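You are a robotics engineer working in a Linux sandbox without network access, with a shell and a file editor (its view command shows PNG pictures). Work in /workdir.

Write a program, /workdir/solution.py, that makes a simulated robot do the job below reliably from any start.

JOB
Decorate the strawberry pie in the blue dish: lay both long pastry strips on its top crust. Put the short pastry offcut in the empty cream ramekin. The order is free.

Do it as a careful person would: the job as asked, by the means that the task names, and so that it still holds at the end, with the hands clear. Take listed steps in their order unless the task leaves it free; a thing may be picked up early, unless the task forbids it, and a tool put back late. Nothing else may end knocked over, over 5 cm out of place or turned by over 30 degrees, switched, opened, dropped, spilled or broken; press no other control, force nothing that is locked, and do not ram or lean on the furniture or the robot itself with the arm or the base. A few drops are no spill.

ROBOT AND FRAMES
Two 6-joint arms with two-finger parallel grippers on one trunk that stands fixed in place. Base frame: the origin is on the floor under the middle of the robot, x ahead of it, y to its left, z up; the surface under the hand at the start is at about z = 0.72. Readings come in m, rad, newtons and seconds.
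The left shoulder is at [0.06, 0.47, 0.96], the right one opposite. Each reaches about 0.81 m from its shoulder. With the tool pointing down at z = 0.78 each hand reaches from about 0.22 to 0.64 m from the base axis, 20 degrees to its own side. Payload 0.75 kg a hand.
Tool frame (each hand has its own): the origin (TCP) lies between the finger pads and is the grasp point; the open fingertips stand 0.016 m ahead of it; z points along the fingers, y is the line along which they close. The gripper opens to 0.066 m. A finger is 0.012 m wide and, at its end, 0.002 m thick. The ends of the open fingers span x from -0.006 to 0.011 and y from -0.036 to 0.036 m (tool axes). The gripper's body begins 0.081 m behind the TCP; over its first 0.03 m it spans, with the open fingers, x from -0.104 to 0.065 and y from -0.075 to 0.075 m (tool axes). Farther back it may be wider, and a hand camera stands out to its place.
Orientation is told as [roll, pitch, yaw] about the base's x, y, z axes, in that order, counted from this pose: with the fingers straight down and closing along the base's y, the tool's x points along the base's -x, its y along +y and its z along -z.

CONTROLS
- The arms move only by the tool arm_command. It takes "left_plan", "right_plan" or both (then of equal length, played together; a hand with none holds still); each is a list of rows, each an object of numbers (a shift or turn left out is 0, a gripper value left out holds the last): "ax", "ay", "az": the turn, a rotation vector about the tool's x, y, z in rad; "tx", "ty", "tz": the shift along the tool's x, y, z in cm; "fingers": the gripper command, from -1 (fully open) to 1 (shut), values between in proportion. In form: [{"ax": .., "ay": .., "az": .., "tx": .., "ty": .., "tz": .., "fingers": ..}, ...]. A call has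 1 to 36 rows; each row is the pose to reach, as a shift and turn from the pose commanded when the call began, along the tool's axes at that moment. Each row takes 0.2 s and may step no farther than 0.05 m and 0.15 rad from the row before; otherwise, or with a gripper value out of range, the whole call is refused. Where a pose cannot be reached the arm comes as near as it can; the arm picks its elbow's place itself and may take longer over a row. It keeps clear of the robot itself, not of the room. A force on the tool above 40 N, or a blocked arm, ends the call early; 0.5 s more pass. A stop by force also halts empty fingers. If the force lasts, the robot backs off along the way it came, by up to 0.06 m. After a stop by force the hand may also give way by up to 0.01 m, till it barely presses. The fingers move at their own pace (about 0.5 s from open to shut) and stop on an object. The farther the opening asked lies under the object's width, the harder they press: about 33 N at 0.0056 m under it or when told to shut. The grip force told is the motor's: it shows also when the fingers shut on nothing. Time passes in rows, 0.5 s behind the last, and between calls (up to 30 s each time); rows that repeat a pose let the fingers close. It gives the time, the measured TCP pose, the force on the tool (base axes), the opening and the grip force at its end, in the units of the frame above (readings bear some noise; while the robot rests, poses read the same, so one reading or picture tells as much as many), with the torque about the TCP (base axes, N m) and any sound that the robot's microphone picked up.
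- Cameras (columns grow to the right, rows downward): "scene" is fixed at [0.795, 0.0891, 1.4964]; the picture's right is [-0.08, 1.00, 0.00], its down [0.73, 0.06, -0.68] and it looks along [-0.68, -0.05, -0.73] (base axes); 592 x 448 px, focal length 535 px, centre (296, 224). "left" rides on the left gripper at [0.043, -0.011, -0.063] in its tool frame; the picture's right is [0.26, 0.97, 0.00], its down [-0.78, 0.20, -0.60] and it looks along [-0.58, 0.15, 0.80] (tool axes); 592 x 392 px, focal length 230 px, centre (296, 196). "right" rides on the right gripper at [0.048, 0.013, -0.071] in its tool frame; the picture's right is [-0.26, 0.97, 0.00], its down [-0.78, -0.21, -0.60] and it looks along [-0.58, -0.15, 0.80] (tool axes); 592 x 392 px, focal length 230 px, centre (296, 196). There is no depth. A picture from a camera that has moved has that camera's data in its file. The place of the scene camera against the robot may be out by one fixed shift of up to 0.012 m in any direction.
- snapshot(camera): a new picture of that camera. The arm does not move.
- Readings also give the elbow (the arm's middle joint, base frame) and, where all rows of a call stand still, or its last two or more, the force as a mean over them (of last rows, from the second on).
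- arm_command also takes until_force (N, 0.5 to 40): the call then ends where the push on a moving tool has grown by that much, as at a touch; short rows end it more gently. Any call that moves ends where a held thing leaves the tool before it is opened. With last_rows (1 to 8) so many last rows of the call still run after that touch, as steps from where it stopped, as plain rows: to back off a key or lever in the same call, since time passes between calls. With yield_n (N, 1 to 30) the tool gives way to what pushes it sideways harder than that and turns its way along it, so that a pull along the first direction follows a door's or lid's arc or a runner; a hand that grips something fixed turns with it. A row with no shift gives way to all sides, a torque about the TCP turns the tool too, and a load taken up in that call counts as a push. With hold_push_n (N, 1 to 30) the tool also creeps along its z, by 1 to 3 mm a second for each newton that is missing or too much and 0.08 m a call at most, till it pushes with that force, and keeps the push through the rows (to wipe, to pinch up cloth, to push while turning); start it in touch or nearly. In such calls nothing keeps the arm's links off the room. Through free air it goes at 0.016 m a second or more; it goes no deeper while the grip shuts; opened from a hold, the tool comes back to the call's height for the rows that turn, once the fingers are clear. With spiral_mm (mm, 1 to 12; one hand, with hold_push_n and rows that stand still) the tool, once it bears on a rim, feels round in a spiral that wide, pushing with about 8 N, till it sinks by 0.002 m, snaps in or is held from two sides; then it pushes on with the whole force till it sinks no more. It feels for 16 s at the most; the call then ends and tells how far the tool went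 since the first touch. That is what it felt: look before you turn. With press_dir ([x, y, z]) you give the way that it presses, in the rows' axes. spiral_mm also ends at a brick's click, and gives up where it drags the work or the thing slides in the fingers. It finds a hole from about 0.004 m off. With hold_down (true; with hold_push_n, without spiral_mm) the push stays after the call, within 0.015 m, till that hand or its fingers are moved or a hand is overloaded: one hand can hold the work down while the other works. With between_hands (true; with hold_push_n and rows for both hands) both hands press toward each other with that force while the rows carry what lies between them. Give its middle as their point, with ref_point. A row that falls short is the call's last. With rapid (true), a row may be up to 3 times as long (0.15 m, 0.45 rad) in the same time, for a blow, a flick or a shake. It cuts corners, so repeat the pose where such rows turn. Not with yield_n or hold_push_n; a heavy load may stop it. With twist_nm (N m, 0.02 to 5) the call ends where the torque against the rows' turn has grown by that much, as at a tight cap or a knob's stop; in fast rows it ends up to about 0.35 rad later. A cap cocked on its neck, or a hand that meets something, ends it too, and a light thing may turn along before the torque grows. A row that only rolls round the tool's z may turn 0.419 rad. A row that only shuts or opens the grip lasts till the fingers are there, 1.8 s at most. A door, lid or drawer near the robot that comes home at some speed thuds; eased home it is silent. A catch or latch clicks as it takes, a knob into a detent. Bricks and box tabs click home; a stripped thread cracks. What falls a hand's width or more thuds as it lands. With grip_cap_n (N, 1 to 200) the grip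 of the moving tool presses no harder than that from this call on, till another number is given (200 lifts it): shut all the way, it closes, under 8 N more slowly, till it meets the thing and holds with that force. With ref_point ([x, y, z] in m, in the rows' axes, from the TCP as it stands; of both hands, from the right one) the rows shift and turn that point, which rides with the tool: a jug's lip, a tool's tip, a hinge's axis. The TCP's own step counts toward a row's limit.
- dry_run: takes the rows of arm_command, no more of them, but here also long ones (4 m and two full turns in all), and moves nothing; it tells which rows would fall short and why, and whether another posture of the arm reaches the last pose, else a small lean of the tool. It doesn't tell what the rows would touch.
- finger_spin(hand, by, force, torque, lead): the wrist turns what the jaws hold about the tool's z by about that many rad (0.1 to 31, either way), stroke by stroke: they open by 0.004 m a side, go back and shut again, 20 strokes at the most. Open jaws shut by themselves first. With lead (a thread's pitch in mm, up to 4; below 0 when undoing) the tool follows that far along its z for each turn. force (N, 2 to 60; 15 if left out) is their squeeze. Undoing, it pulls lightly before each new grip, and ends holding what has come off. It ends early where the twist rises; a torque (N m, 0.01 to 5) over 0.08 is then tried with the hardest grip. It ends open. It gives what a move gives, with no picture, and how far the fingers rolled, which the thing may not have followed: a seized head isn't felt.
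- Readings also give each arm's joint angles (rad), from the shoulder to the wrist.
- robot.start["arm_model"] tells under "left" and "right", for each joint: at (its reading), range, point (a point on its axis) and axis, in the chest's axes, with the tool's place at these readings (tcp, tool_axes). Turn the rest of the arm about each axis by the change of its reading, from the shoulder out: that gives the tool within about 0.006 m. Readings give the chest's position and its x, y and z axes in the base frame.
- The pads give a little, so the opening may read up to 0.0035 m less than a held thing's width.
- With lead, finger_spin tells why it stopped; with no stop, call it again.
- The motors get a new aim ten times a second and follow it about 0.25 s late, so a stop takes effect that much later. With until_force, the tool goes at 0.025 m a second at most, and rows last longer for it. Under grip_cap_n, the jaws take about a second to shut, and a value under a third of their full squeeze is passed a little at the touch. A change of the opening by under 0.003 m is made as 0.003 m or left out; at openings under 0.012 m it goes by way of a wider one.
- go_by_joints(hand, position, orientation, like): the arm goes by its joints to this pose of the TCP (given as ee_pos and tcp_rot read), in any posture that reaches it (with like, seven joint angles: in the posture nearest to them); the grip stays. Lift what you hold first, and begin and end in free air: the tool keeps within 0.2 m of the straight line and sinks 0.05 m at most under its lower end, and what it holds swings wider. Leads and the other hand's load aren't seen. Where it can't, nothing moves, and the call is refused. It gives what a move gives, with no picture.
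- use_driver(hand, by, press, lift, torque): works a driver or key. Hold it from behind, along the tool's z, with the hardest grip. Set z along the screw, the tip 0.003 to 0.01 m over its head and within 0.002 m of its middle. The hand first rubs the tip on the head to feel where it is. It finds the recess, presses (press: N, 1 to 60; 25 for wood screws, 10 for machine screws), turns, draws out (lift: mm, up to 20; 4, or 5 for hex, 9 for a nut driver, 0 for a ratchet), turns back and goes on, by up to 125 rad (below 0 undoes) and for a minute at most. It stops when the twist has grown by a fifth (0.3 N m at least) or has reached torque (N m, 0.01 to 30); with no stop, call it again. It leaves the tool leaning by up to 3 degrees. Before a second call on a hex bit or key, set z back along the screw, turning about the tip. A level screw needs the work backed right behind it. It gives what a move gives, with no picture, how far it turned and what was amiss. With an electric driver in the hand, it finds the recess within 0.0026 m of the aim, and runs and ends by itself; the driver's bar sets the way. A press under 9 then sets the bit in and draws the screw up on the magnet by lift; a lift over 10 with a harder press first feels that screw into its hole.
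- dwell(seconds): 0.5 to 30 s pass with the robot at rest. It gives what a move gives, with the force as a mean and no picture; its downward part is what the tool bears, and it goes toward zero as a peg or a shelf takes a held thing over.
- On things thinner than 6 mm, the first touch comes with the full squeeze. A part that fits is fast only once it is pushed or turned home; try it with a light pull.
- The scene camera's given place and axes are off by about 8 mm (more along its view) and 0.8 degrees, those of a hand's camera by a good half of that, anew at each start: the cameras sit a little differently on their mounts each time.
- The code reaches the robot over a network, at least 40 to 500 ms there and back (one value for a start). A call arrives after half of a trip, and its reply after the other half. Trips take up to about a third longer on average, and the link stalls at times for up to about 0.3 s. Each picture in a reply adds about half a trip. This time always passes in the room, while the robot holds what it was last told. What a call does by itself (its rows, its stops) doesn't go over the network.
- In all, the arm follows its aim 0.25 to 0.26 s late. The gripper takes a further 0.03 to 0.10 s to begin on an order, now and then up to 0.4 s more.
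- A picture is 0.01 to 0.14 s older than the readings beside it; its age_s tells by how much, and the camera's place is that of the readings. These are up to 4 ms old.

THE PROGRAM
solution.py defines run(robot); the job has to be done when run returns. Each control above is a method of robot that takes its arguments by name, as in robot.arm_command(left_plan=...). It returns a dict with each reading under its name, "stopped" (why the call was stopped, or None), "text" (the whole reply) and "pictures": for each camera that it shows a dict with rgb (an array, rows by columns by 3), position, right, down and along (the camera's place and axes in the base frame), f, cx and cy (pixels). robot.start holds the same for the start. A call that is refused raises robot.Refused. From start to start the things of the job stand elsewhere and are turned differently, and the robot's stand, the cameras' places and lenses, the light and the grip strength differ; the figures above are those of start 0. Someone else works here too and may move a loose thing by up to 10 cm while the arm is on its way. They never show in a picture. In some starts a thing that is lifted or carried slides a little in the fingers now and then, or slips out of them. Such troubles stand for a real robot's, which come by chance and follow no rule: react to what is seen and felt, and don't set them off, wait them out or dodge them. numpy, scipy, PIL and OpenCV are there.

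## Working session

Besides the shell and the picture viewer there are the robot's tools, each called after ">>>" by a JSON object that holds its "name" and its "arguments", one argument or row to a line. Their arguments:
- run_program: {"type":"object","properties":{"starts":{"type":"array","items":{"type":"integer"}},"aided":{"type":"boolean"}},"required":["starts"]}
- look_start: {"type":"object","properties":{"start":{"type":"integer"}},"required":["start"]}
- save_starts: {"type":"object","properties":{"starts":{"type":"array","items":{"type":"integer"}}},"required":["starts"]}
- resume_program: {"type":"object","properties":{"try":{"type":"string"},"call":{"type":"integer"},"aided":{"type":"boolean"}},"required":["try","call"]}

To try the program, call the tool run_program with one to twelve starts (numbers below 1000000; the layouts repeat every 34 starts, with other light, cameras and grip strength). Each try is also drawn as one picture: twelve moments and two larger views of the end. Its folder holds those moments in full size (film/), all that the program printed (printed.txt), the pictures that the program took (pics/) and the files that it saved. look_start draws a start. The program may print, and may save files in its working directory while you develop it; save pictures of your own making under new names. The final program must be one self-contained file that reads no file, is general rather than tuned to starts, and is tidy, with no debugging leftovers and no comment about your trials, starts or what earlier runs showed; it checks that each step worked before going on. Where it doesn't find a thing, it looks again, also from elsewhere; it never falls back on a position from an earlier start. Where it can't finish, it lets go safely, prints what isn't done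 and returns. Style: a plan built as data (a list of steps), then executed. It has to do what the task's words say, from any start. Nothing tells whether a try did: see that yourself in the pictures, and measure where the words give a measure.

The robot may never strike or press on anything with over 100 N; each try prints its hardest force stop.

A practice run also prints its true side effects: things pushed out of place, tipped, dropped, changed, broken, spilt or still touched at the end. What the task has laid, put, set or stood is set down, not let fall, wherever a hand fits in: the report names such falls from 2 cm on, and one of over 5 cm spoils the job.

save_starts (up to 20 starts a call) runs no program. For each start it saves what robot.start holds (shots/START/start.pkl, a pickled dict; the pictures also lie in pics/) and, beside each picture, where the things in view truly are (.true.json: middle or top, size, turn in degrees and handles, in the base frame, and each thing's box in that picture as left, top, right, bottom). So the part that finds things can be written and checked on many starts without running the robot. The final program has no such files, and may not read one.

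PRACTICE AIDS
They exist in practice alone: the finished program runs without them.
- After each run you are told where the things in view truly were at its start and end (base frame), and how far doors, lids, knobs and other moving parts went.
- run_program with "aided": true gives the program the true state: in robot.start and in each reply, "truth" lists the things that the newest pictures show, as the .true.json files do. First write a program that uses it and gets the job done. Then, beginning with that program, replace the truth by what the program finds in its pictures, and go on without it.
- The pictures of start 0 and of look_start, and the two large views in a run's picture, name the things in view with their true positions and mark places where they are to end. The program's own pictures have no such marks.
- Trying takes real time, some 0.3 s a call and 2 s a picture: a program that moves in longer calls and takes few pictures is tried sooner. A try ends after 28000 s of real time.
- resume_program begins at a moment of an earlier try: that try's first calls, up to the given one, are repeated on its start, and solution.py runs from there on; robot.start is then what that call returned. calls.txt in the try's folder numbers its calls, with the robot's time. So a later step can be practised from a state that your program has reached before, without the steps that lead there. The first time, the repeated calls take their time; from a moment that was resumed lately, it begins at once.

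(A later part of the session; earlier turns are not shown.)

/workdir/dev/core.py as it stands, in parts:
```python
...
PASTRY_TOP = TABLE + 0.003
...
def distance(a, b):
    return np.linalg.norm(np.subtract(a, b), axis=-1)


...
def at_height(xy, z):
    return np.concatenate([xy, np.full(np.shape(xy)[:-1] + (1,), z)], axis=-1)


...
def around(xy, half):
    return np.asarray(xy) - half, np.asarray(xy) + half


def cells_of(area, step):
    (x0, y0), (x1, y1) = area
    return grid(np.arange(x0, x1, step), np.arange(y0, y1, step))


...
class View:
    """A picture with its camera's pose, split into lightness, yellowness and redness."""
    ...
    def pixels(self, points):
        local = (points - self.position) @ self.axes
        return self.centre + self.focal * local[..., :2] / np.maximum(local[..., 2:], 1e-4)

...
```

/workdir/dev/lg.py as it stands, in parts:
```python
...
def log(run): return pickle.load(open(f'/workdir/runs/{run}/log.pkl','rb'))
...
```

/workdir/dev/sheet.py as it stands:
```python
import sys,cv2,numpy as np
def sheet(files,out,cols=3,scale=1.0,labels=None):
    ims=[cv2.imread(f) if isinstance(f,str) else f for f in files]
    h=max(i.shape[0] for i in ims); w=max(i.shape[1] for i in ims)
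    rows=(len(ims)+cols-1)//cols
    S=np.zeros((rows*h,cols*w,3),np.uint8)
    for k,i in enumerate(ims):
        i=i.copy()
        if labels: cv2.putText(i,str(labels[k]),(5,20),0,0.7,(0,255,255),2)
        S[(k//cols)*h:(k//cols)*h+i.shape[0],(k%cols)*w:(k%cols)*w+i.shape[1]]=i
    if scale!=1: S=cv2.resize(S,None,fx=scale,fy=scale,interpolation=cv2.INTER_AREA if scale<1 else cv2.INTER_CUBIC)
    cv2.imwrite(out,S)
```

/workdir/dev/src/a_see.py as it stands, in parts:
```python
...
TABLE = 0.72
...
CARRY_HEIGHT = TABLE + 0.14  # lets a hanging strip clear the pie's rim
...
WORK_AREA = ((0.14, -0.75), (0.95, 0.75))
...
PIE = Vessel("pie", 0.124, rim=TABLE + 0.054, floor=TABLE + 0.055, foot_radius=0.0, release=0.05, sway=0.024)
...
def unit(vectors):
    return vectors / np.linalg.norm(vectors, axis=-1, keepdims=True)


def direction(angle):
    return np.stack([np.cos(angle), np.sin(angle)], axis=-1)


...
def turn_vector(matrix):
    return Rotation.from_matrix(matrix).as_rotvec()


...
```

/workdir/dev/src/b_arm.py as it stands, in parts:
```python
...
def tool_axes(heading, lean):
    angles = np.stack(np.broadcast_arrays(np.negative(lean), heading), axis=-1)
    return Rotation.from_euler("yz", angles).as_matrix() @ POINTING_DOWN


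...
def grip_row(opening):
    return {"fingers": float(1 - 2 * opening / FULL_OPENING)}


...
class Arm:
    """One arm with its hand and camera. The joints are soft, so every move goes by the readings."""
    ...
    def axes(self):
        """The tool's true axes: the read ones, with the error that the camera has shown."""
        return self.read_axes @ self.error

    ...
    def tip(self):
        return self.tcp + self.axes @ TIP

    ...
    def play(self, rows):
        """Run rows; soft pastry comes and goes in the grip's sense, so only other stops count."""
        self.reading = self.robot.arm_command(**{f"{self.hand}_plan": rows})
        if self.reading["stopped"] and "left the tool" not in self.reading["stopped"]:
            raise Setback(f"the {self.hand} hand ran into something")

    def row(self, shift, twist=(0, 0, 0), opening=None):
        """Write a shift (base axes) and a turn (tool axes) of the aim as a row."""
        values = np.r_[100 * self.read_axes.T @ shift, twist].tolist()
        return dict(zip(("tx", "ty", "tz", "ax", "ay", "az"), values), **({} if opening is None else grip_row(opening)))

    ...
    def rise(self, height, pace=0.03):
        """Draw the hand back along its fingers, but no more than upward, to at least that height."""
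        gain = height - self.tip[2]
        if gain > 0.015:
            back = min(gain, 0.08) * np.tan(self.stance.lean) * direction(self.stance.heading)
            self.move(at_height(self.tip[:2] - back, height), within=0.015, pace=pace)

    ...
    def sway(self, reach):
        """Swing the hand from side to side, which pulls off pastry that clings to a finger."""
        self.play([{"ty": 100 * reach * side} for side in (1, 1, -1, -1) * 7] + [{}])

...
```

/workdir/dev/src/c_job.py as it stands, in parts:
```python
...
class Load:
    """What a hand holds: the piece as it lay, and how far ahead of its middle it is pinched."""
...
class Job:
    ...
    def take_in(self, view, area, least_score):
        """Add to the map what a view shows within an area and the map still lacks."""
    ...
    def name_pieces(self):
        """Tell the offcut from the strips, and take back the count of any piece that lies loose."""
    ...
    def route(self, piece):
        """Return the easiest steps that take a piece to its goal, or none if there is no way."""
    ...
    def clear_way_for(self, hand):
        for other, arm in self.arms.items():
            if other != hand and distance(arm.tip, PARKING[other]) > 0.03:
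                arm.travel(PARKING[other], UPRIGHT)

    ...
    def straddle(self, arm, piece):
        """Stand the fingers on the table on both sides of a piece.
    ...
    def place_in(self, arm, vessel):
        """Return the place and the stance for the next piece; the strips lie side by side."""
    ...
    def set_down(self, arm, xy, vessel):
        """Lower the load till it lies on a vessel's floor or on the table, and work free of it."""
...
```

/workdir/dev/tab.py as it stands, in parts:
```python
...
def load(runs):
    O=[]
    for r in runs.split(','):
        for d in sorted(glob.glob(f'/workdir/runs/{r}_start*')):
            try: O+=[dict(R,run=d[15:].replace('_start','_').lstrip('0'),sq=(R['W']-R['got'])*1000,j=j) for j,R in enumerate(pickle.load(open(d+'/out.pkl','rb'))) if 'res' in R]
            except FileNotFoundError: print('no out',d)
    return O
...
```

```bash
cd /workdir && cat dev/bench.sh dev/build.sh dev/src/probe.py dev/src/x1.py dev/src/x1a.py dev/xt.py dev/lg.py dev/ed.py; ls; ls runs 2>/dev/null | tail -5
```

```text
#!/bin/bash
cd /workdir/dev/src; cat a_see.py b_arm.py c_job.py $(for f in "$@"; do echo $f.py; done) z_dev.py > /workdir/solution.py; python3 -m py_compile /workdir/solution.py; rm -rf /workdir/__pycache__; date
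#!/bin/bash
cd /workdir/dev/src
cat a_see.py b_arm.py c_job.py > ../core.py
if [ "$1" = final ]; then cp ../core.py /workdir/solution.py; else cat ../core.py z_dev.py > /workdir/solution.py; fi
python3 -m py_compile /workdir/solution.py && wc -l /workdir/solution.py; rm -rf /workdir/__pycache__


# ---- development probes
def _state(arm, kind=None):
    r = arm.robot.snapshot(camera=arm.hand)
    T = [t for t in r.get("truth", []) if t["name"] in ("pastry strip", "pastry offcut")]
    if not T: return "?"
    t = min(T, key=lambda t: distance(t["centre"], arm.tip)); c = np.array(t["corners"])
    d = distance(t["centre"][:2], arm.tip[:2])
    if d > 0.07: return "gone"
    return ("H" if t["top_z"] > arm.tip[2] - 0.012 else "f") + f"{distance(c[:, None], c).max()*1000:.0f}"
def _wrap(cls, name, after=None, before=None):
    f = getattr(cls, name)
    def g(*a, **k):
        if before: before(*a)
        r = f(*a, **k)
        if after: after(r, *a)
        return r
    g.__name__ = name; setattr(cls, name, g)
_say = lambda *a: print(*a, end=" ")
_AIDED = lambda arm: "truth" in arm.robot.start
_wrap(Job, "straddle", lambda r, job, arm, p: _say(f"\n{p.kind[0]}{p.xy[0]*100:.0f}{arm.hand[0].upper()} l{np.degrees(arm.stance.lean):.0f} W{r[2]*1000:.1f}"))
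_wrap(Arm, "has_pastry", lambda r, arm: _say(("y" if r else "n") + (f"{arm.opening*1000:.1f}" if arm.opening < 0.018 else "")))
_wrap(Job, "set_down", before=lambda job, arm, xy, v: _say(">" + v.name[0], _state(arm) if _AIDED(arm) else ""))
_n = [0]
def _pre(arm, r):
    _n[0] += 1
    if _AIDED(arm) and _n[0] % 2: _n[1:] = [_state(arm)]; _say(_n[1])
def _post(_, arm, r):
    if _AIDED(arm) and _n[1][0] == "H": _n[1] = _state(arm); _say("~" + _n[1])
_wrap(Arm, "sway", _post, _pre)


# ---- factorial bench on the real job
ALL_LEANS = LEANS
def _st(arm, kind):
    T = [t for t in arm.robot.snapshot(camera=arm.hand)["truth"] if t["name"] == "pastry " + kind]
    if not T: return dict(held=False, L=0, top=0, c=np.zeros(3))
    t = min(T, key=lambda t: distance(t["centre"], arm.tip)); c = np.array(t["corners"])
    return dict(held=bool(t["top_z"] > arm.tip[2] - 0.012 and distance(t["centre"], arm.tip) < 0.15), L=distance(c[:, None], c).max() * 1000, top=t["top_z"], c=np.array(t["centre"]))
def along(points, pace):
    P = np.vstack([np.zeros(3), points]); s = np.r_[0, np.cumsum(distance(P[1:], P[:-1]))]
    return np.stack([np.interp(np.linspace(0, s[-1], int(np.ceil(s[-1] / pace)) + 1)[1:], s, c) for c in P.T], axis=1)
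def trial(job, arm, piece, R):
    global LEANS, PINCH_OFFSET, UNLOAD, LAYING_PATH
    LEANS = np.radians([R["lean"]]) if R.get("lean") else ALL_LEANS
    if not np.isfinite(gripping_stance(arm.hand, piece, job.vessels).strain): LEANS = ALL_LEANS
    PINCH_OFFSET, UNLOAD, LAYING_PATH = R["off"] / 1000, R["un"] / 1000, R["path"]
    piece, offset, width = job.straddle(arm, piece); LEANS = ALL_LEANS
    R.update(W=width * 1000, lean=round(np.degrees(arm.stance.lean)), res="miss")
    first, second = R["sq"]; w = width - first / 1000
    arm.play([grip_row(w)] * 2); R["w1"] = arm.opening * 1000
    back = -np.sign(offset) * direction(arm.stance.heading)
    P = along([at_height(b * back, h) for b, h in R["peel"]], R["pace"] / 1000)
    arm.play([arm.row(p, opening=w - second / 1000 if second and p[2] > R.get("h2", 0.028) else None) for p in P])
    R["w2"] = arm.opening * 1000; R["s1"] = s = _st(arm, piece.kind)
    if not s["held"]: return
    R["res"] = "slip"; arm.load = Load(piece, offset); arm.play([{}] * 15)
    vessel = GOALS[piece.kind]; xy = job.hover_over_vessel(arm, vessel)
    R["s2"] = s = _st(arm, piece.kind)
    if not s["held"]: return
    R["hook"] = []; sway = Arm.sway
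    def probe(a, reach):
        if not R["hook"]: R["hook"].append(_st(a, piece.kind))
        if R["hook"][-1]["held"]: sway(a, reach); R["hook"].append(_st(a, piece.kind))
    Arm.sway = probe
    try: job.set_down(arm, xy, vessel)
    finally: Arm.sway = sway
    R["res"] = "stuck" if R["hook"][-1]["held"] else "ok"; R["up"] = (R["hook"][-1]["top"] - vessel.floor) * 1000
    if vessel is PIE: job.lanes.pop(0)
def run(robot):
    job = Job(robot); job.take_in(job.scene, WORK_AREA, 0.45); job.name_pieces(); out = []
    rng = np.random.default_rng(int(abs(robot.start["left_ee_pos"][0]) * 1e4 + abs(robot.start["left_wrist_force"][0]) * 1e5) + SEED)
    far = max(job.loose, key=lambda p: p.xy[0] * (p.kind == "strip"))
    for piece in job.loose:
        name = "o" if piece.kind == "offcut" else "B" if piece is far else "A"
        if name not in NAMES: continue
        hand = job.route(piece)[0].hand; arm = job.arms[hand]
        R = dict(draw(lambda *a: a[rng.integers(len(a))], name), name=name); out.append(R)
        try:
            job.clear_way_for(hand); trial(job, arm, piece, R)
            arm.rise(CARRY_HEIGHT)
        except Setback as e: print("##", name, "SETBACK", e); R["res"] = "setback"
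        if R["res"] == "stuck" and name != "o": break
    _pickle.dump(out, open("out.pkl", "wb"))
SEED = 1; NAMES = "oAB"
def draw(c, name):
    R = dict(off=c(5, 16), un=c(0, 5), sq=c((4.5, 0), (3, 3.3), (6.5, 0)), pace=c(10, 20))
    R["peel"] = [(0, .032), (.01, .047), (.022, .06), (.027, .075), (.027, .092)] if R["off"] == 5 else [(0, .032), (.015, .052), (.035, .07), (.045, .087), (.045, .105)]
    R["path"] = ((0.02, 0.048), (0.004, 0.028), (0.0, 0.016)) if R["off"] == 5 else ((0.042, 0.064), (0.016, 0.034), (0.0, 0.014))
    if name == "o": R["lean"] = c(2, 22, 38)
    return R
import sys,glob,pickle,numpy as np
O=[]
for r in sys.argv[1].split(','):
    for d in sorted(glob.glob(f'/workdir/runs/{r}_start*')):
        try: O+=[dict(R,run=d[15:].replace('_start','_').lstrip('0')) for R in pickle.load(open(d+'/out.pkl','rb')) if 'W' in R]
        except FileNotFoundError: print('no out',d)
keep=eval('lambda R:'+sys.argv[2]); O=[R for R in O if keep(R)]
for keys in sys.argv[3:]:
    full=keys.startswith('+'); keys=keys.lstrip('+').split(',')
    key=lambda R:tuple(R.get(k) for k in keys)
    for k in sorted({key(R) for R in O}):
        G=[R for R in O if key(R)==k]; n=lambda x:sum(R['res']==x for R in G); ok=[R for R in G if R['res']=='ok']
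        hk=sum(len(R.get('hook',[]))>1 for R in G)
        txt=f"{','.join(keys)}={k} n{len(G)} miss{n('miss')} slip{n('slip')} hook{hk} stuck{n('stuck')} sb{n('setback')} L:"+' '.join('%.0f'%R['hook'][-1]['L']+('/%.0f'%R['up'] if full else '') for R in sorted(ok,key=lambda R:R['hook'][-1]['L']))
        if full: txt+=' | '+' '.join(f"{R['res']}({R['run']} W{R['W']:.1f}>{R['w1']:.1f}>{R['w2']:.1f} L{R['s1']['L']:.0f})" for R in G if R['res']!='ok' and 's1' in R)
        print(txt.replace(', ',' '))
import sys,pickle,cv2,numpy as np
sys.path.insert(0,'/workdir/dev')
from sheet import sheet
np.set_printoptions(precision=4,suppress=True,linewidth=190)
def log(run): return pickle.load(open(f'/workdir/runs/{run}/log.pkl','rb'))
def short(k): return '/'.join(k['tag'].split('/')[-2:])
def pics(run,a=0,b=10000): return [(i,short(k),list(r['pictures'].values())[0]) for i,(n,k,r) in enumerate(log(run)) if n=='snapshot' and a<=i<=b]
if __name__=='__main__':
    run,mode=sys.argv[1:3]; a,b=(int(sys.argv[3]),int(sys.argv[4])) if len(sys.argv)>3 else (0,10000)
    if mode in('pics','crop'):
        P=pics(run,a,b); f=(lambda im:im) if mode=='pics' else (lambda im:im[0:260,166:426])
        sheet([f(p['rgb'])[...,::-1] for i,t,p in P],'/workdir/dev/view/a.png',4 if mode=='pics' else 7,0.7 if mode=='pics' else 1,[f'{i} {t.split("/")[-1]}' for i,t,p in P])
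    else:
        for i,(n,k,r) in enumerate(log(run)):
            if not(a<=i<=b) or i==0: continue
            if n=='snapshot':
                if mode in('truth','all'):
                    for t in r.get('truth',[]):
                        if 'corners' in t and 'pastry' in t['name']:
                            c=np.array(t['corners']); print(i,short(k),t['name'][7:],t['centre'],'top',t['top_z'],'sides',np.round(np.linalg.norm(c-np.roll(c,1,0),axis=1)*1000)[:2])
                elif mode=='calls': print(i,'snap')
            elif mode in('calls','all'):
                h='left' if 'left_plan' in k else 'right'; row=k[h+'_plan'][-1]
                print(i,short(k),h[0],len(k[h+'_plan']),np.round([row.get(a,0)*10 for a in ('tx','ty','tz')],1),'t',r['time'],r[h+'_ee_pos'],'F',r[h+'_wrist_force'],r[h+'_gripper_width'],r['stopped'] or '')
def sub(path, old, new):
    s=open(path).read(); assert s.count(old)==1,(path,old[:60],s.count(old)); open(path,'w').write(s.replace(old,new))
def between(path, a, b, new):
    s=open(path).read(); i=s.index(a); j=s.index(b,i) if b else len(s); open(path,'w').write(s[:i]+new+s[j:])
A,B,C='/workdir/dev/src/a_see.py','/workdir/dev/src/b_arm.py','/workdir/dev/src/c_job.py'
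dev
pics
runs
shots
solution.py
start0
033_start57
034_start43
034_start50
034_start53
034_start57
```

```bash
cd /workdir && grep -l grip_cap dev/src*/*.py | head; ls runs | awk -F_ '{print $1}' | uniq -c | tr '\n' ' '; echo; cat dev/src/z_dev.py; python3 - <<'E'
import glob,pickle,numpy as np
for r in ('029','030','031','032','033'):
  for d in sorted(glob.glob(f'runs/{r}_start*')):
    try: O=pickle.load(open(d+'/out.pkl','rb'))
    except Exception: continue
    s=''
    for R in O:
        if R['name']=='o' or 's1' not in R: continue
        s+=f" | {R['name']} o{R['off']} u{R['un']} p{R['pace']} W{R['W']:.1f}>{R['w1']:.1f}>{R['w2']:.1f} {R['res']} L{R['s1']['L']:.0f}"+(f">{R['s2']['L']:.0f}" if 's2' in R else '')
    print(d[5:],s)
E
```

```text
dev/src/bench.py
dev/src/w3.py
dev/src_v1/bench.py
dev/src_v2/bench.py
dev/src_v2/w3.py
      1 003       1 004       2 005       2 006       4 007       4 008       4 009       4 010       8 011       8 012       8 013      10 014      12 015       6 016       1 017       2 018       2 019      12 020      10 021       1 022       1 023       1 024       1 025       1 026       1 027       4 028       1 032      12 033       4 034 


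# ---- development recorder
import pickle as _pickle, time as _time, traceback as _tb
np.set_printoptions(precision=4, suppress=True)
class _Rec:
    def __init__(s, r): s.r = r; s.start = r.start; s.Refused = r.Refused; s.log = [("start", None, r.start)]
    def __getattr__(s, n):
        def f(**k):
            r = getattr(s.r, n)(**k)
            tag = "/".join(fr.name for fr in _tb.extract_stack()[:-1] if fr.name not in ("<module>", "run", "execute", "f", "command", "look"))
            s.log.append((n, dict(k, tag=tag), r))
            if r.get("stopped") and "left the tool" not in r["stopped"]: print("  STOP", len(s.log) - 1, tag.split("/")[-3:], r["stopped"])
            return r
        return f
_run = run
def run(robot):
    rec = _Rec(robot); t = _time.time()
    try: _run(rec)
    finally:
        print("calls", len(rec.log), "real", round(_time.time() - t)); _pickle.dump(rec.log, open("log.pkl", "wb"))
033_start41  | B o5 u0 p10 W16.6>10.7>10.6 ok L53>55 | A o5 u0 p20 W13.6>6.8>6.2 ok L45>42
033_start43  | A o16 u0 p10 W13.2>6.9>6.9 miss L77 | B o16 u0 p20 W16.6>10.1>10.1 slip L49>352
033_start45  | B o5 u0 p20 W16.9>12.2>12.2 ok L54>51 | A o5 u5 p20 W12.6>5.8>6.0 ok L37>34
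033_start48  | B o16 u5 p20 W16.4>12.9>12.9 miss L65 | A o16 u5 p10 W13.2>6.9>6.9 miss L78
033_start49  | B o5 u0 p20 W17.0>11.5>10.2 ok L57>53 | A o16 u5 p20 W14.1>10.7>7.0 ok L55>36
033_start50  | B o16 u0 p10 W16.9>14.0>10.3 slip L31>310 | A o5 u5 p10 W13.6>7.9>7.4 slip L35>57
033_start53  | B o16 u0 p20 W17.2>15.5>10.7 slip L79>338 | A o5 u0 p10 W14.0>10.7>7.0 slip L36>53
033_start54  | B o5 u5 p20 W16.5>9.5>9.5 ok L55>52 | A o16 u0 p20 W13.4>10.3>7.4 miss L77
033_start55  | B o16 u5 p20 W17.1>13.0>13.0 slip L53>329
033_start56  | B o5 u0 p10 W16.9>12.9>10.9 slip L72>344
033_start57  | B o5 u0 p20 W16.8>13.8>10.8 miss L69 | A o5 u5 p20 W13.1>6.2>6.7 miss L62
```

```bash
cd /workdir && cat dev/src/w3.py | head -20; cat > dev/t_shape2.py <<'E'
import sys; sys.path.insert(0,'/workdir/dev')
from lg import *
import core
from core import *
ims=[];lab=[]
for run in sys.argv[1:]:
    L=log(run)
    for i,(n,k,r) in enumerate(L):
        if n=='snapshot' and k['tag'].endswith('hover_over_piece') and k['camera']!='scene':
            h=k['camera']
            if r[h+'_ee_pos'][2]>0.80: continue
            p=r['pictures'][h]; v=View(p); 
            T=[t for t in r.get('truth',[]) if t['name']=='pastry strip']
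            if not T: continue
            t=min(T,key=lambda t:distance(t['centre'][:2],r[h+'_ee_pos'][:2]))
            if distance(t['centre'][:2],r[h+'_ee_pos'][:2])>0.04: continue
            c=cells_of(around(t['centre'][:2],0.055),0.0004)
            px=v.pixels(at_height(c,PASTRY_TOP)).astype(np.float32)
            ims.append(cv2.remap(v.rgb,px[...,0],px[...,1],cv2.INTER_LINEAR)[::-1,::-1,::-1].copy()); lab.append(f'{run[-2:]} {i}')
sheet(ims[:15],'/workdir/dev/view/a.png',5,1,lab[:15])
E
python3 dev/t_shape2.py 033_start41 033_start43 033_start45 033_start50 033_start53 033_start56 033_start57
```

```text
def run(robot):
    def go(ws, **k):
        r = robot.arm_command(left_plan=[grip_row(w) for w in ws], **k); return r["time"], r["left_gripper_width"] * 1000
    for cap in (200, 7, 3, 1):
        out = []
        for a, b in ((0.066, 0.006), (0.026, 0.006), (0.026, 0.006), (0.026, 0.011)):
            t0, _ = go([a, a], grip_cap_n=cap); t1, w = go([b]); t2, w2 = go([b]); t3, w3 = go([a]); out.append(f"{a*1000:.0f}>{b*1000:.0f}: {t1-t0:.1f}s {w:.1f} ({t2-t1:.1f}s {w2:.1f}) open {t3-t2:.1f}s {w3:.1f}")
        print(cap, *out, sep=" | ")
    go([0.026], grip_cap_n=200)
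    for name, seq in (("lin1", np.arange(0.025, 0.0055, -0.001)), ("st3.5", np.repeat(0.006 + np.array([3, 2, 1, 0]) * 0.0035, 2))):
        out = []
        for _ in range(4): t0, _ = go([0.026] * 2); t1, w = go(seq); out.append(f"{t1-t0:.1f}s {w:.1f}")
        print(name, *out, sep=" | ")Traceback (most recent call last):
  File "/workdir/dev/t_shape2.py", line 11, in <module>
    if r[h+'_ee_pos'][2]>0.80: continue
       ~^^^^^^^^^^^^^
KeyError: 'right_ee_pos'
```

View /workdir/dev/view/a.png

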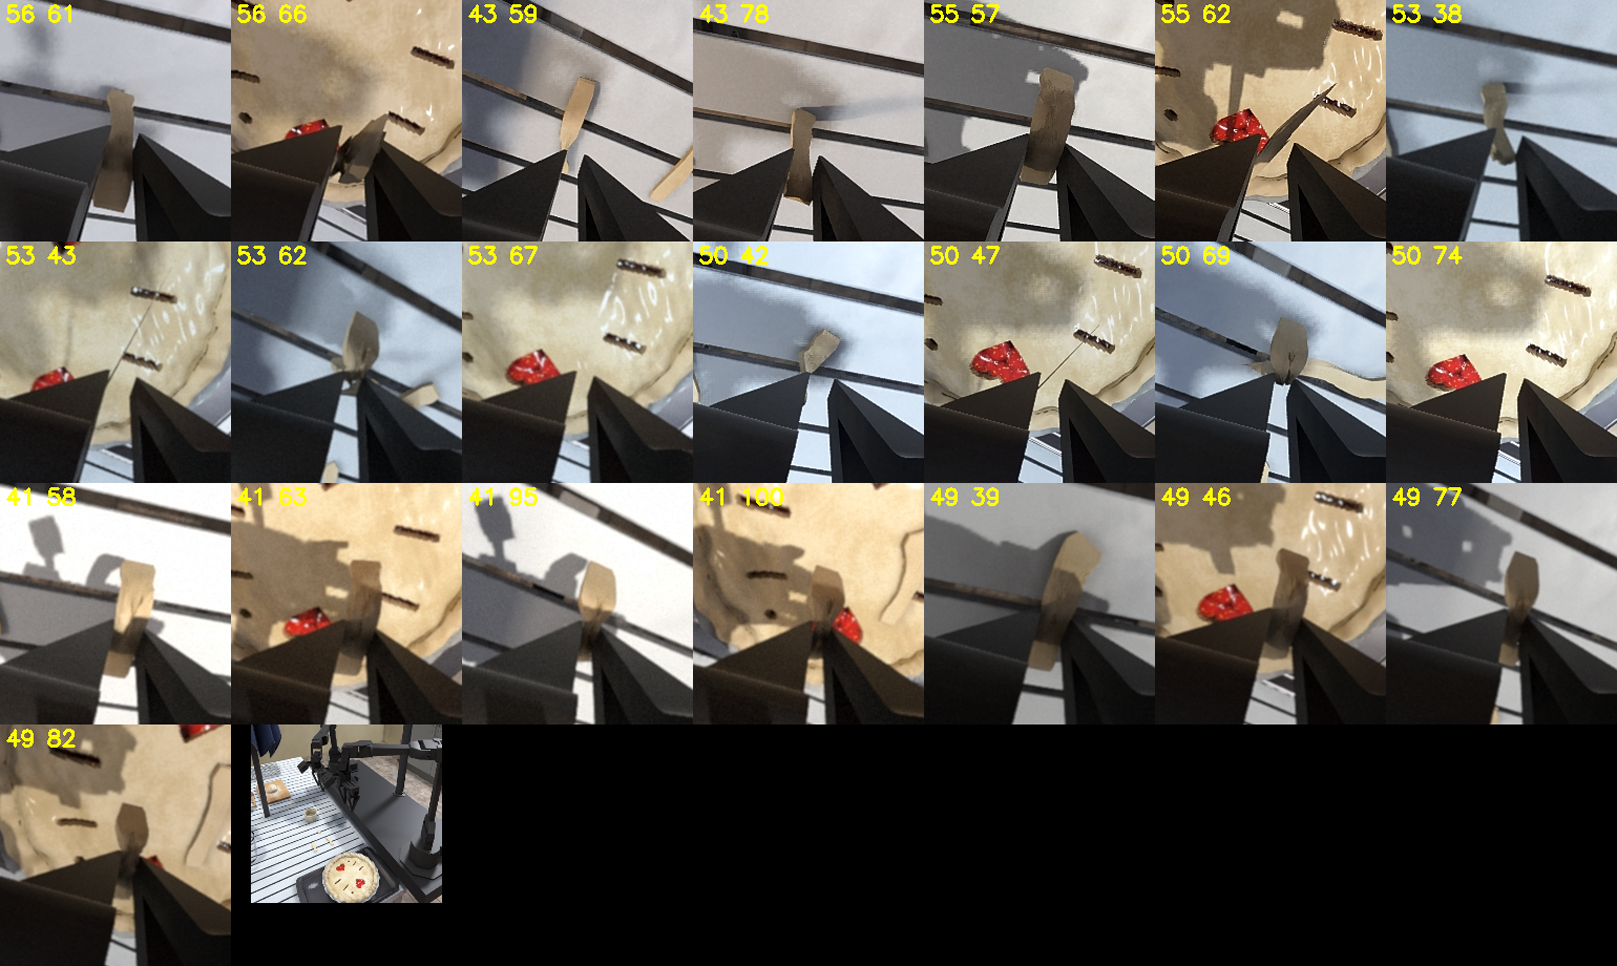

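```bash
cd /workdir && python3 - <<'E'
import re
s=open('dev/t_shape2.py').read()
s=s.replace("            if r[h+'_ee_pos'][2]>0.80: continue\n","            r=dict(next(x[2] for x in L[i::-1] if h+'_ee_pos' in x[2]),**r)\n            if r[h+'_ee_pos'][2]>0.80: continue\n")
s=s.replace("ims[:15],'/workdir/dev/view/a.png',5,1,lab[:15]","ims[:12],'/workdir/dev/view/a.png',6,1,lab[:12]")
open('dev/t_shape2.py','w').write(s)
E
python3 dev/t_shape2.py 033_start41 033_start43 033_start45 033_start50 033_start53 033_start56 033_start57
```

```text
(no output)
```

View /workdir/dev/view/a.png

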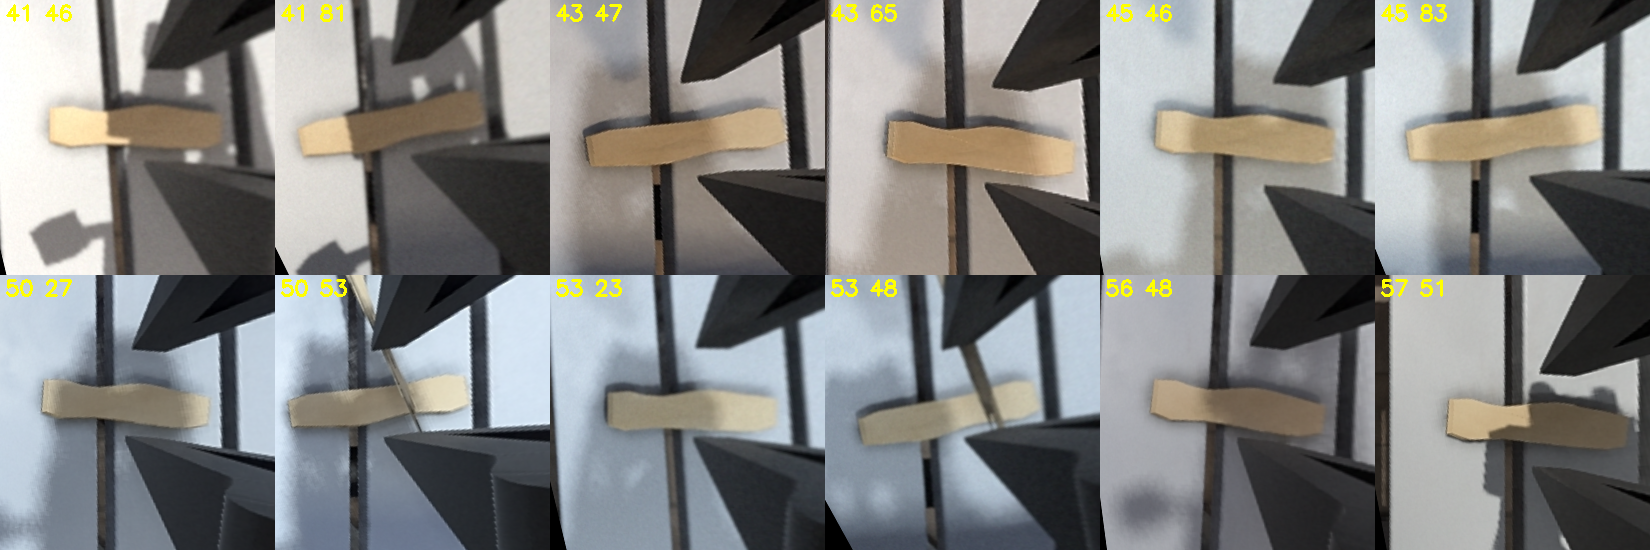

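```bash
cd /workdir && cat > dev/src/x3.py <<'E'


# ---- bench: quick transfer
def _st(arm, kind, r=None):
    T = [t for t in (r or arm.robot.snapshot(camera=arm.hand))["truth"] if t["name"] == "pastry " + kind]
    if not T: return dict(held=False, L=0, top=0, c=np.zeros(3))
    t = min(T, key=lambda t: distance(t["centre"], arm.tip)); c = np.array(t["corners"])
    return dict(held=bool(t["top_z"] > arm.tip[2] - 0.012 and distance(t["centre"], arm.tip) < 0.06), L=distance(c[:, None], c).max() * 1000, top=t["top_z"], c=np.array(t["centre"]))
def along(points, pace):
    P = np.asarray(points); s = np.r_[0, np.cumsum(distance(P[1:], P[:-1]))]
    return np.stack([np.interp(np.linspace(0, s[-1], int(np.ceil(s[-1] / pace)) + 1)[1:], s, c) for c in P.T], axis=1)
def trial(job, arm, piece, R):
    global PINCH_OFFSET, UNLOAD
    PINCH_OFFSET, UNLOAD = R["off"] / 1000, R["un"] / 1000
    piece, offset, width = job.straddle(arm, piece)
    R.update(W=width * 1000, lean=round(np.degrees(arm.stance.lean)), res="miss")
    xy, stance = job.place_in(arm, PIE); ahead = direction(stance.heading); spot = xy + offset * ahead
    w = width - R["sq"] / 1000
    start = arm.tip; here = start[:2]; top = TABLE + 0.125
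    end = spot - np.sign(offset) * 0.02 * ahead; way = unit(end - here)
    P = [at_height(here, start[2] + h) for h in R["lift"]]
    P += list(along([P[-1], at_height(here + 0.02 * way, top - 0.015), at_height(here + 0.06 * way, top), at_height(end - 0.02 * way, top), at_height(end, PIE.floor + 0.045)], 0.046))
    P = np.array(P); s = np.clip(distance(P[:, :2], here) / distance(end, here), 0, 1)
    twist = arm.error @ turn_vector(arm.axes.T @ tool_axes(stance.heading, stance.lean))
    twist *= min(1, 0.13 / max(np.diff(s).max() * np.linalg.norm(twist), 1e-6))
    t0 = arm.reading["time"]
    arm.play([grip_row(w)] * R["wait"] + [arm.row(p - start, k * twist, w) for p, k in zip(P, s)])
    arm.stance = stance
    R["dt"] = arm.reading["time"] - t0; R["stop"] = arm.reading["stopped"]
    R["w1"] = R["w2"] = arm.opening * 1000; R["s1"] = s = _st(arm, piece.kind); R["err"] = (arm.tip - P[-1]) * 1000
    if not s["held"]:
        T = [t for t in arm.robot.snapshot(camera="scene")["truth"] if t["name"] == "pastry strip"]
        R["where"] = [(np.round(distance(t["centre"][:2], here) * 1000), np.round(distance(np.array(t["corners"])[:, None], t["corners"]).max() * 1000)) for t in T]
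        return
    R["res"] = "slip"; arm.load = Load(piece, offset)
    R["hook"] = []; sway = Arm.sway
    def probe(a, reach):
        if not R["hook"]: R["hook"].append(_st(a, piece.kind))
        if R["hook"][-1]["held"]: sway(a, reach); R["hook"].append(_st(a, piece.kind))
    Arm.sway = probe
    try: job.set_down(arm, xy, PIE)
    finally: Arm.sway = sway
    R["res"] = "stuck" if R["hook"][-1]["held"] else "ok"; R["up"] = (R["hook"][-1]["top"] - PIE.floor) * 1000
    job.lanes.pop(0)
def run(robot):
    job = Job(robot); job.take_in(job.scene, WORK_AREA, 0.45); job.name_pieces(); out = []
    rng = np.random.default_rng(int(abs(robot.start["left_ee_pos"][0]) * 1e4 + abs(robot.start["left_wrist_force"][0]) * 1e5) + SEED)
    strips = sorted([p for p in job.loose if p.kind == "strip"], key=lambda p: p.xy[0])
    for name, piece in zip("AB", strips):
        hand = job.route(piece)[0].hand; arm = job.arms[hand]
        R = dict(draw(lambda *a: a[rng.integers(len(a))], name), name=name); out.append(R)
        try:
            job.clear_way_for(hand); trial(job, arm, piece, R)
            arm.rise(CARRY_HEIGHT)
        except Setback as e: print("##", name, "SETBACK", e); R["res"] = "setback"
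        if R["res"] == "stuck": break
    _pickle.dump(out, open("out.pkl", "wb"))
E
cat > dev/src/x3a.py <<'E'
SEED = 1
def draw(c, name):
    return dict(off=5, un=5, sq=c(3.5, 4.5) if name == "B" else c(3, 4), wait=2, lift=(0.015, 0.04, 0.075))
E
cat > dev/xl.py <<'E'
import sys,glob,pickle,numpy as np
keys=sys.argv[2:]
for r in sys.argv[1].split(','):
  for d in sorted(glob.glob(f'/workdir/runs/{r}_start*')):
    try: O=pickle.load(open(d+'/out.pkl','rb'))
    except Exception: print(d[14:],'no out'); continue
    s=''
    for R in O:
        if 's1' not in R: s+=f" | {R['name']} {R.get('res')}"; continue
        s+=f" | {R['name']} "+' '.join(f"{k}{np.round(R[k],1)}" for k in keys if k in R)+f" W{R['W']:.1f}>{R['w1']:.1f} {R['res']} L{R['s1']['L']:.0f}"+(f">{R['hook'][-1]['L']:.0f}/{R['up']:.0f}"+'~'*(len(R['hook'])-1) if 'up' in R else '')+(' at'+' '.join('%d/%d'%w for w in R['where']) if 'where' in R else '')+(' LEFT' if R.get('stop') else '')
    print(d[23:],s)
E
dev/bench.sh x3 x3a
```

```text
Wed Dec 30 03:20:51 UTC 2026
```

>>> {"name": "run_program", "arguments": {
  "starts": [43,50,53,57],
  "aided": true
}}

```text
start 43: the program ran to its end; ended at 30 s after 22 calls; force stops 0; side effects: none; picture: runs/035_start43/film.png
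truly, at the start (base frame, m): pastry offcut middle [0.379, -0.07, 0.722]; ramekin middle [0.275, -0.206, 0.743], turned -97.0 degrees; pastry strip middle [0.349, 0.028, 0.722]; strawberry pie middle [0.372, 0.337, 0.753]; pastry strip middle [0.449, 0.035, 0.722]; pie dish middle [0.372, 0.334, 0.751], turned 0.0 degrees; baking sheet middle [0.39, 0.33, 0.729], turned 0.0 degrees
truly, at the end (base frame, m): pastry offcut middle [0.379, -0.07, 0.722]; ramekin middle [0.275, -0.206, 0.743], turned -97.0 degrees; pastry strip middle [0.346, 0.033, 0.722]; strawberry pie middle [0.372, 0.337, 0.753]; pastry strip middle [0.449, 0.035, 0.722]; baking sheet middle [0.39, 0.33, 0.729], turned 0.0 degrees; pie dish middle [0.372, 0.334, 0.751], turned 0.0 degrees; glass measuring jug middle [0.8, -0.05, 0.779], turned -90.0 degrees; spatula middle [0.803, -0.234, 0.827], turned -164.0 degrees
## B SETBACK the strip is not where it was
calls 23 real 36

start 50: the program ran to its end; ended at 74 s after 65 calls; force stops 0; side effects: none; picture: runs/035_start50/film.png
truly, at the start (base frame, m): pastry offcut middle [0.379, -0.02, 0.722]; ramekin middle [0.237, -0.075, 0.743], turned 63.0 degrees; pastry strip middle [0.349, 0.078, 0.722]; strawberry pie middle [0.372, 0.387, 0.753]; pastry strip middle [0.449, 0.085, 0.722]; pie dish middle [0.372, 0.384, 0.751], turned 0.0 degrees; baking sheet middle [0.39, 0.38, 0.729], turned 0.0 degrees
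truly, at the end (base frame, m): pastry offcut middle [0.379, -0.02, 0.722]; ramekin middle [0.237, -0.075, 0.743], turned 63.0 degrees; pastry strip middle [0.399, 0.382, 0.782]; strawberry pie middle [0.372, 0.387, 0.753]; pastry strip middle [0.348, 0.35, 0.779]; pie dish middle [0.372, 0.384, 0.751], turned 0.0 degrees; baking sheet middle [0.39, 0.38, 0.729], turned 0.0 degrees; dough ball middle [0.555, -0.618, 0.753]; pastry board middle [0.55, -0.62, 0.728], turned -88.0 degrees
calls 66 real 156

start 53: the program ran to its end; ended at 60 s after 60 calls; force stops 0; side effects: none; picture: runs/035_start53/film.png
truly, at the start (base frame, m): pastry offcut middle [0.379, -0.07, 0.722]; ramekin middle [0.268, -0.244, 0.743], turned 15.0 degrees; pastry strip middle [0.349, 0.028, 0.722]; strawberry pie middle [0.372, 0.337, 0.753]; pastry strip middle [0.449, 0.035, 0.722]; pie dish middle [0.372, 0.334, 0.751], turned 0.0 degrees; baking sheet middle [0.39, 0.33, 0.729], turned 0.0 degrees
truly, at the end (base frame, m): pastry offcut middle [0.379, -0.07, 0.722]; ramekin middle [0.268, -0.244, 0.743], turned 15.0 degrees; pastry strip middle [0.41, 0.358, 0.781]; strawberry pie middle [0.372, 0.337, 0.753]; pastry strip middle [0.357, 0.328, 0.779]; pie dish middle [0.372, 0.334, 0.751], turned 0.0 degrees; baking sheet middle [0.39, 0.33, 0.729], turned 0.0 degrees; dough ball middle [0.555, -0.668, 0.753]
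calls 61 real 138

start 57: the program ran to its end; ended at 70 s after 63 calls; force stops 0; side effects: none; picture: runs/035_start57/film.png
truly, at the start (base frame, m): pastry offcut middle [0.379, -0.07, 0.722]; ramekin middle [0.325, -0.147, 0.743], turned 121.0 degrees; pastry strip middle [0.349, 0.028, 0.722]; strawberry pie middle [0.372, 0.337, 0.753]; pastry strip middle [0.449, 0.035, 0.722]; pie dish middle [0.372, 0.334, 0.751], turned 0.0 degrees; baking sheet middle [0.39, 0.33, 0.729], turned 0.0 degrees
truly, at the end (base frame, m): pastry offcut middle [0.379, -0.07, 0.722]; ramekin middle [0.325, -0.147, 0.743], turned 121.0 degrees; pastry strip middle [0.388, 0.339, 0.782]; strawberry pie middle [0.372, 0.337, 0.753]; pastry strip middle [0.337, 0.309, 0.778]; pie dish middle [0.372, 0.334, 0.751], turned 0.0 degrees; baking sheet middle [0.39, 0.33, 0.729], turned 0.0 degrees
calls 64 real 155
```

```bash
cd /workdir && python3 dev/xl.py 035 dt err
```

```text
43  | A dt4.0 err[-2.3 -3.4 -2.3] W12.7>9.5 miss L75 at6/75 98/68 | B setback
50  | A dt3.5 err[-0.7 -2.1  5.7] W13.7>10.6 ok L41>59/13 | B dt3.5 err[ 0.6 -1.7 -7.5] W16.9>12.2 ok L52>60/7
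53  | A dt3.5 err[-0.4  1.2  4.9] W13.8>9.6 ok L41>58/15 | B dt3.4 err[-0.2 -2.9 -6.9] W17.2>13.7 ok L52>57/8
57  | A dt3.5 err[-7.3 -2.8 -0.2] W13.1>8.3 ok L41>55/14 | B dt3.5 err[-4.1  0.  -4. ] W16.6>12.0 ok L53>58/9
```

>>> {"name": "run_program", "arguments": {
  "starts": [2,9,11,23,39,48,55,56,58,59],
  "aided": true
}}

```text
start 2: the program ran to its end; ended at 69 s after 50 calls; force stops 0; side effects: none; picture: runs/036_start2/film.png
truly, at the start (base frame, m): pastry offcut middle [0.379, -0.07, 0.722]; ramekin middle [0.354, -0.291, 0.743], turned -179.0 degrees; pastry strip middle [0.349, 0.028, 0.722]; strawberry pie middle [0.372, 0.337, 0.753]; pastry strip middle [0.449, 0.035, 0.722]; pie dish middle [0.372, 0.334, 0.751], turned 0.0 degrees; baking sheet middle [0.39, 0.33, 0.729], turned 0.0 degrees
truly, at the end (base frame, m): pastry offcut middle [0.379, -0.07, 0.722]; ramekin middle [0.354, -0.291, 0.743], turned -179.0 degrees; pastry strip middle [0.39, 0.33, 0.781]; strawberry pie middle [0.372, 0.337, 0.753]; pastry strip middle [0.448, 0.036, 0.722]; pie dish middle [0.372, 0.334, 0.751], turned 0.0 degrees; baking sheet middle [0.39, 0.33, 0.729], turned 0.0 degrees; dough ball middle [0.555, -0.668, 0.753]
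calls 51 real 178

start 9: the program ran to its end; ended at 60 s after 48 calls; force stops 0; side effects: none; picture: runs/036_start9/film.png
truly, at the start (base frame, m): pastry offcut middle [0.379, -0.07, 0.722]; ramekin middle [0.275, -0.206, 0.743], turned -97.0 degrees; pastry strip middle [0.349, 0.028, 0.722]; strawberry pie middle [0.372, 0.337, 0.753]; pastry strip middle [0.449, 0.035, 0.722]; pie dish middle [0.372, 0.334, 0.751], turned 0.0 degrees; baking sheet middle [0.39, 0.33, 0.729], turned 0.0 degrees
truly, at the end (base frame, m): pastry offcut middle [0.379, -0.07, 0.722]; ramekin middle [0.275, -0.206, 0.743], turned -97.0 degrees; pastry strip middle [0.346, 0.028, 0.723]; strawberry pie middle [0.372, 0.337, 0.753]; pastry strip middle [0.407, 0.197, 0.733]; pie dish middle [0.372, 0.334, 0.751], turned 0.0 degrees; baking sheet middle [0.39, 0.33, 0.729], turned 0.0 degrees
calls 49 real 128

start 11: the program ran to its end; ended at 54 s after 54 calls; force stops 0; side effects: none; picture: runs/036_start11/film.png
truly, at the start (base frame, m): pastry offcut middle [0.379, -0.07, 0.722]; ramekin middle [0.256, -0.147, 0.743], turned -174.0 degrees; pastry strip middle [0.349, 0.028, 0.722]; strawberry pie middle [0.372, 0.337, 0.753]; pastry strip middle [0.449, 0.035, 0.722]; pie dish middle [0.372, 0.334, 0.751], turned 0.0 degrees; baking sheet middle [0.39, 0.33, 0.729], turned 0.0 degrees
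truly, at the end (base frame, m): pastry offcut middle [0.379, -0.07, 0.722]; ramekin middle [0.256, -0.147, 0.743], turned -174.0 degrees; pastry strip middle [0.336, 0.029, 0.725]; strawberry pie middle [0.372, 0.337, 0.753]; pastry strip middle [0.392, 0.337, 0.781]; pie dish middle [0.372, 0.334, 0.751], turned 0.0 degrees; baking sheet middle [0.39, 0.33, 0.729], turned 0.0 degrees
calls 55 real 143

start 23: the program ran to its end; ended at 68 s after 59 calls; force stops 0; side effects: none; picture: runs/036_start23/film.png
truly, at the start (base frame, m): pastry offcut middle [0.379, -0.07, 0.722]; ramekin middle [0.325, -0.147, 0.743], turned 121.0 degrees; pastry strip middle [0.349, 0.028, 0.722]; strawberry pie middle [0.372, 0.337, 0.753]; pastry strip middle [0.449, 0.035, 0.722]; pie dish middle [0.372, 0.334, 0.751], turned 0.0 degrees; baking sheet middle [0.39, 0.33, 0.729], turned 0.0 degrees
truly, at the end (base frame, m): pastry offcut middle [0.379, -0.07, 0.722]; ramekin middle [0.325, -0.147, 0.743], turned 121.0 degrees; pastry strip middle [0.38, 0.345, 0.782]; strawberry pie middle [0.372, 0.337, 0.753]; pastry strip middle [0.328, 0.317, 0.777]; pie dish middle [0.372, 0.334, 0.751], turned 0.0 degrees; baking sheet middle [0.39, 0.33, 0.729], turned 0.0 degrees
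calls 60 real 224

start 39: the program ran to its end; ended at 52 s after 51 calls; force stops 0; side effects: none; picture: runs/036_start39/film.png
truly, at the start (base frame, m): pastry offcut middle [0.379, -0.02, 0.722]; ramekin middle [0.329, -0.122, 0.743], turned -89.0 degrees; pastry strip middle [0.349, 0.078, 0.722]; strawberry pie middle [0.372, 0.387, 0.753]; pastry strip middle [0.449, 0.085, 0.722]; pie dish middle [0.372, 0.384, 0.751], turned 0.0 degrees; baking sheet middle [0.39, 0.38, 0.729], turned 0.0 degrees
truly, at the end (base frame, m): pastry offcut middle [0.379, -0.02, 0.722]; ramekin middle [0.329, -0.122, 0.743], turned -89.0 degrees; pastry strip middle [0.342, 0.099, 0.725]; strawberry pie middle [0.372, 0.387, 0.753]; pastry strip middle [0.416, 0.4, 0.778]; pie dish middle [0.372, 0.384, 0.751], turned 0.0 degrees; baking sheet middle [0.39, 0.38, 0.729], turned 0.0 degrees; dough ball middle [0.555, -0.618, 0.753]; pastry board middle [0.55, -0.62, 0.728], turned -88.0 degrees
calls 52 real 141

start 48: the program ran to its end; ended at 42 s after 43 calls; force stops 0; side effects: none; picture: runs/036_start48/film.png
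truly, at the start (base frame, m): pastry offcut middle [0.379, -0.07, 0.722]; ramekin middle [0.341, -0.19, 0.743], turned 71.0 degrees; pastry strip middle [0.349, 0.028, 0.722]; strawberry pie middle [0.372, 0.337, 0.753]; pastry strip middle [0.449, 0.035, 0.722]; pie dish middle [0.372, 0.334, 0.751], turned 0.0 degrees; baking sheet middle [0.39, 0.33, 0.729], turned 0.0 degrees
truly, at the end (base frame, m): pastry offcut middle [0.379, -0.07, 0.722]; ramekin middle [0.341, -0.19, 0.743], turned 71.0 degrees; pastry strip middle [0.347, 0.031, 0.722]; strawberry pie middle [0.372, 0.337, 0.753]; pastry strip middle [0.448, 0.036, 0.722]; pie dish middle [0.372, 0.334, 0.751], turned 0.0 degrees; baking sheet middle [0.39, 0.33, 0.729], turned 0.0 degrees
calls 44 real 64

start 55: the program ran to its end; ended at 52 s after 48 calls; force stops 0; side effects: none; picture: runs/036_start55/film.png
truly, at the start (base frame, m): pastry offcut middle [0.379, -0.07, 0.722]; ramekin middle [0.352, -0.236, 0.743], turned -68.0 degrees; pastry strip middle [0.349, 0.028, 0.722]; strawberry pie middle [0.372, 0.337, 0.753]; pastry strip middle [0.449, 0.035, 0.722]; pie dish middle [0.372, 0.334, 0.751], turned 0.0 degrees; baking sheet middle [0.39, 0.33, 0.729], turned 0.0 degrees
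truly, at the end (base frame, m): pastry offcut middle [0.379, -0.07, 0.722]; ramekin middle [0.352, -0.236, 0.743], turned -68.0 degrees; pastry strip middle [0.348, 0.032, 0.722]; strawberry pie middle [0.372, 0.337, 0.753]; pastry strip middle [0.393, 0.33, 0.779]; pie dish middle [0.372, 0.334, 0.751], turned 0.0 degrees; baking sheet middle [0.39, 0.33, 0.729], turned 0.0 degrees
calls 49 real 124

start 56: the program ran to its end; ended at 66 s after 54 calls; force stops 0; side effects: none; picture: runs/036_start56/film.png
truly, at the start (base frame, m): pastry offcut middle [0.379, 0.03, 0.722]; ramekin middle [0.345, -0.177, 0.743], turned 41.0 degrees; pastry strip middle [0.349, 0.128, 0.722]; strawberry pie middle [0.372, 0.437, 0.753]; pastry strip middle [0.449, 0.135, 0.722]; pie dish middle [0.372, 0.434, 0.751], turned 0.0 degrees; baking sheet middle [0.39, 0.43, 0.729], turned 0.0 degrees
truly, at the end (base frame, m): pastry offcut middle [0.379, 0.03, 0.722]; ramekin middle [0.345, -0.177, 0.743], turned 41.0 degrees; pastry strip middle [0.346, 0.131, 0.722]; strawberry pie middle [0.372, 0.437, 0.753]; pastry strip middle [0.43, 0.488, 0.776]; pie dish middle [0.372, 0.434, 0.751], turned 0.0 degrees; baking sheet middle [0.39, 0.43, 0.729], turned 0.0 degrees; dough ball middle [0.555, -0.568, 0.753]; pastry board middle [0.55, -0.57, 0.728], turned -88.0 degrees
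calls 55 real 169

start 58: the program ran to its end; ended at 55 s after 50 calls; force stops 0; side effects: none; picture: runs/036_start58/film.png
truly, at the start (base frame, m): pastry offcut middle [0.379, -0.07, 0.722]; ramekin middle [0.256, -0.161, 0.743], turned -23.0 degrees; pastry strip middle [0.349, 0.028, 0.722]; strawberry pie middle [0.372, 0.337, 0.753]; pastry strip middle [0.449, 0.035, 0.722]; pie dish middle [0.372, 0.334, 0.751], turned 0.0 degrees; baking sheet middle [0.39, 0.33, 0.729], turned 0.0 degrees
truly, at the end (base frame, m): pastry offcut middle [0.379, -0.07, 0.722]; ramekin middle [0.256, -0.161, 0.743], turned -23.0 degrees; pastry strip middle [0.341, 0.025, 0.722]; strawberry pie middle [0.372, 0.337, 0.753]; pastry strip middle [0.41, 0.343, 0.78]; pie dish middle [0.372, 0.334, 0.751], turned 0.0 degrees; baking sheet middle [0.39, 0.33, 0.729], turned 0.0 degrees
calls 51 real 150

start 59: the program ran to its end; ended at 81 s after 62 calls; force stops 0; side effects: none; picture: runs/036_start59/film.png
truly, at the start (base frame, m): pastry offcut middle [0.379, 0.03, 0.722]; ramekin middle [0.341, -0.152, 0.743], turned -81.0 degrees; pastry strip middle [0.349, 0.128, 0.722]; strawberry pie middle [0.372, 0.437, 0.753]; pastry strip middle [0.449, 0.135, 0.722]; pie dish middle [0.372, 0.434, 0.751], turned 0.0 degrees; baking sheet middle [0.39, 0.43, 0.729], turned 0.0 degrees
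truly, at the end (base frame, m): pastry offcut middle [0.379, 0.03, 0.722]; ramekin middle [0.341, -0.152, 0.743], turned -81.0 degrees; pastry strip middle [0.387, 0.442, 0.782]; strawberry pie middle [0.37, 0.447, 0.753]; pie dish middle [0.369, 0.444, 0.751], turned -2.0 degrees; baking sheet middle [0.39, 0.43, 0.729], turned 0.0 degrees; dough ball middle [0.555, -0.568, 0.753]; pastry board middle [0.55, -0.57, 0.728], turned -88.0 degrees
calls 63 real 247
```

```bash
cd /workdir && python3 dev/xl.py 036 sq; python3 dev/lg.py 035_start43 pics 14 30
```

```text
11  | A sq3 W12.7>9.3 miss L68 at14/68 100/68 | B sq3.5 W16.2>12.8 ok L52>53/14
2  | A sq3 W13.8>10.5 ok L40>50/14 | B sq3.5 W16.6>13.3 miss L50 at314/50 14/68
23  | A sq3 W13.4>10.9 ok L39>58/18 | B sq4.5 W16.9>11.9 ok L52>60/7
39  | A sq4 W13.4>9.6 miss L50 at26/50 96/68 | B sq3.5 W16.8>13.1 ok L52>54/10
48  | A sq3 W12.9>9.2 miss L74 at6/74 99/68 | B sq4.5 W16.3>12.5 miss L74 at104/74 12/67
55  | A sq3 W14.0>11.5 miss L74 at8/74 98/68 | B sq4.5 W17.1>12.7 ok L52>54/12
56  | A sq4 W13.4>9.5 miss L74 at8/74 100/68 | B sq3.5 W16.9>13.3 ok L50>66/4~
58  | A sq3 W13.5>10.3 miss L68 at10/75 99/68 | B sq3.5 W17.1>13.7 ok L50>55/14
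59  | A sq3 W13.9>10.9 ok L40>53/16 | B sq3.5 W16.6>12.9 ok L57>54/16 LEFT
9  | A sq3 W13.7>10.1 miss L68 at7/79 97/68 | B sq4.5 W17.3>12.3 ok L53>43/-29 LEFT
```

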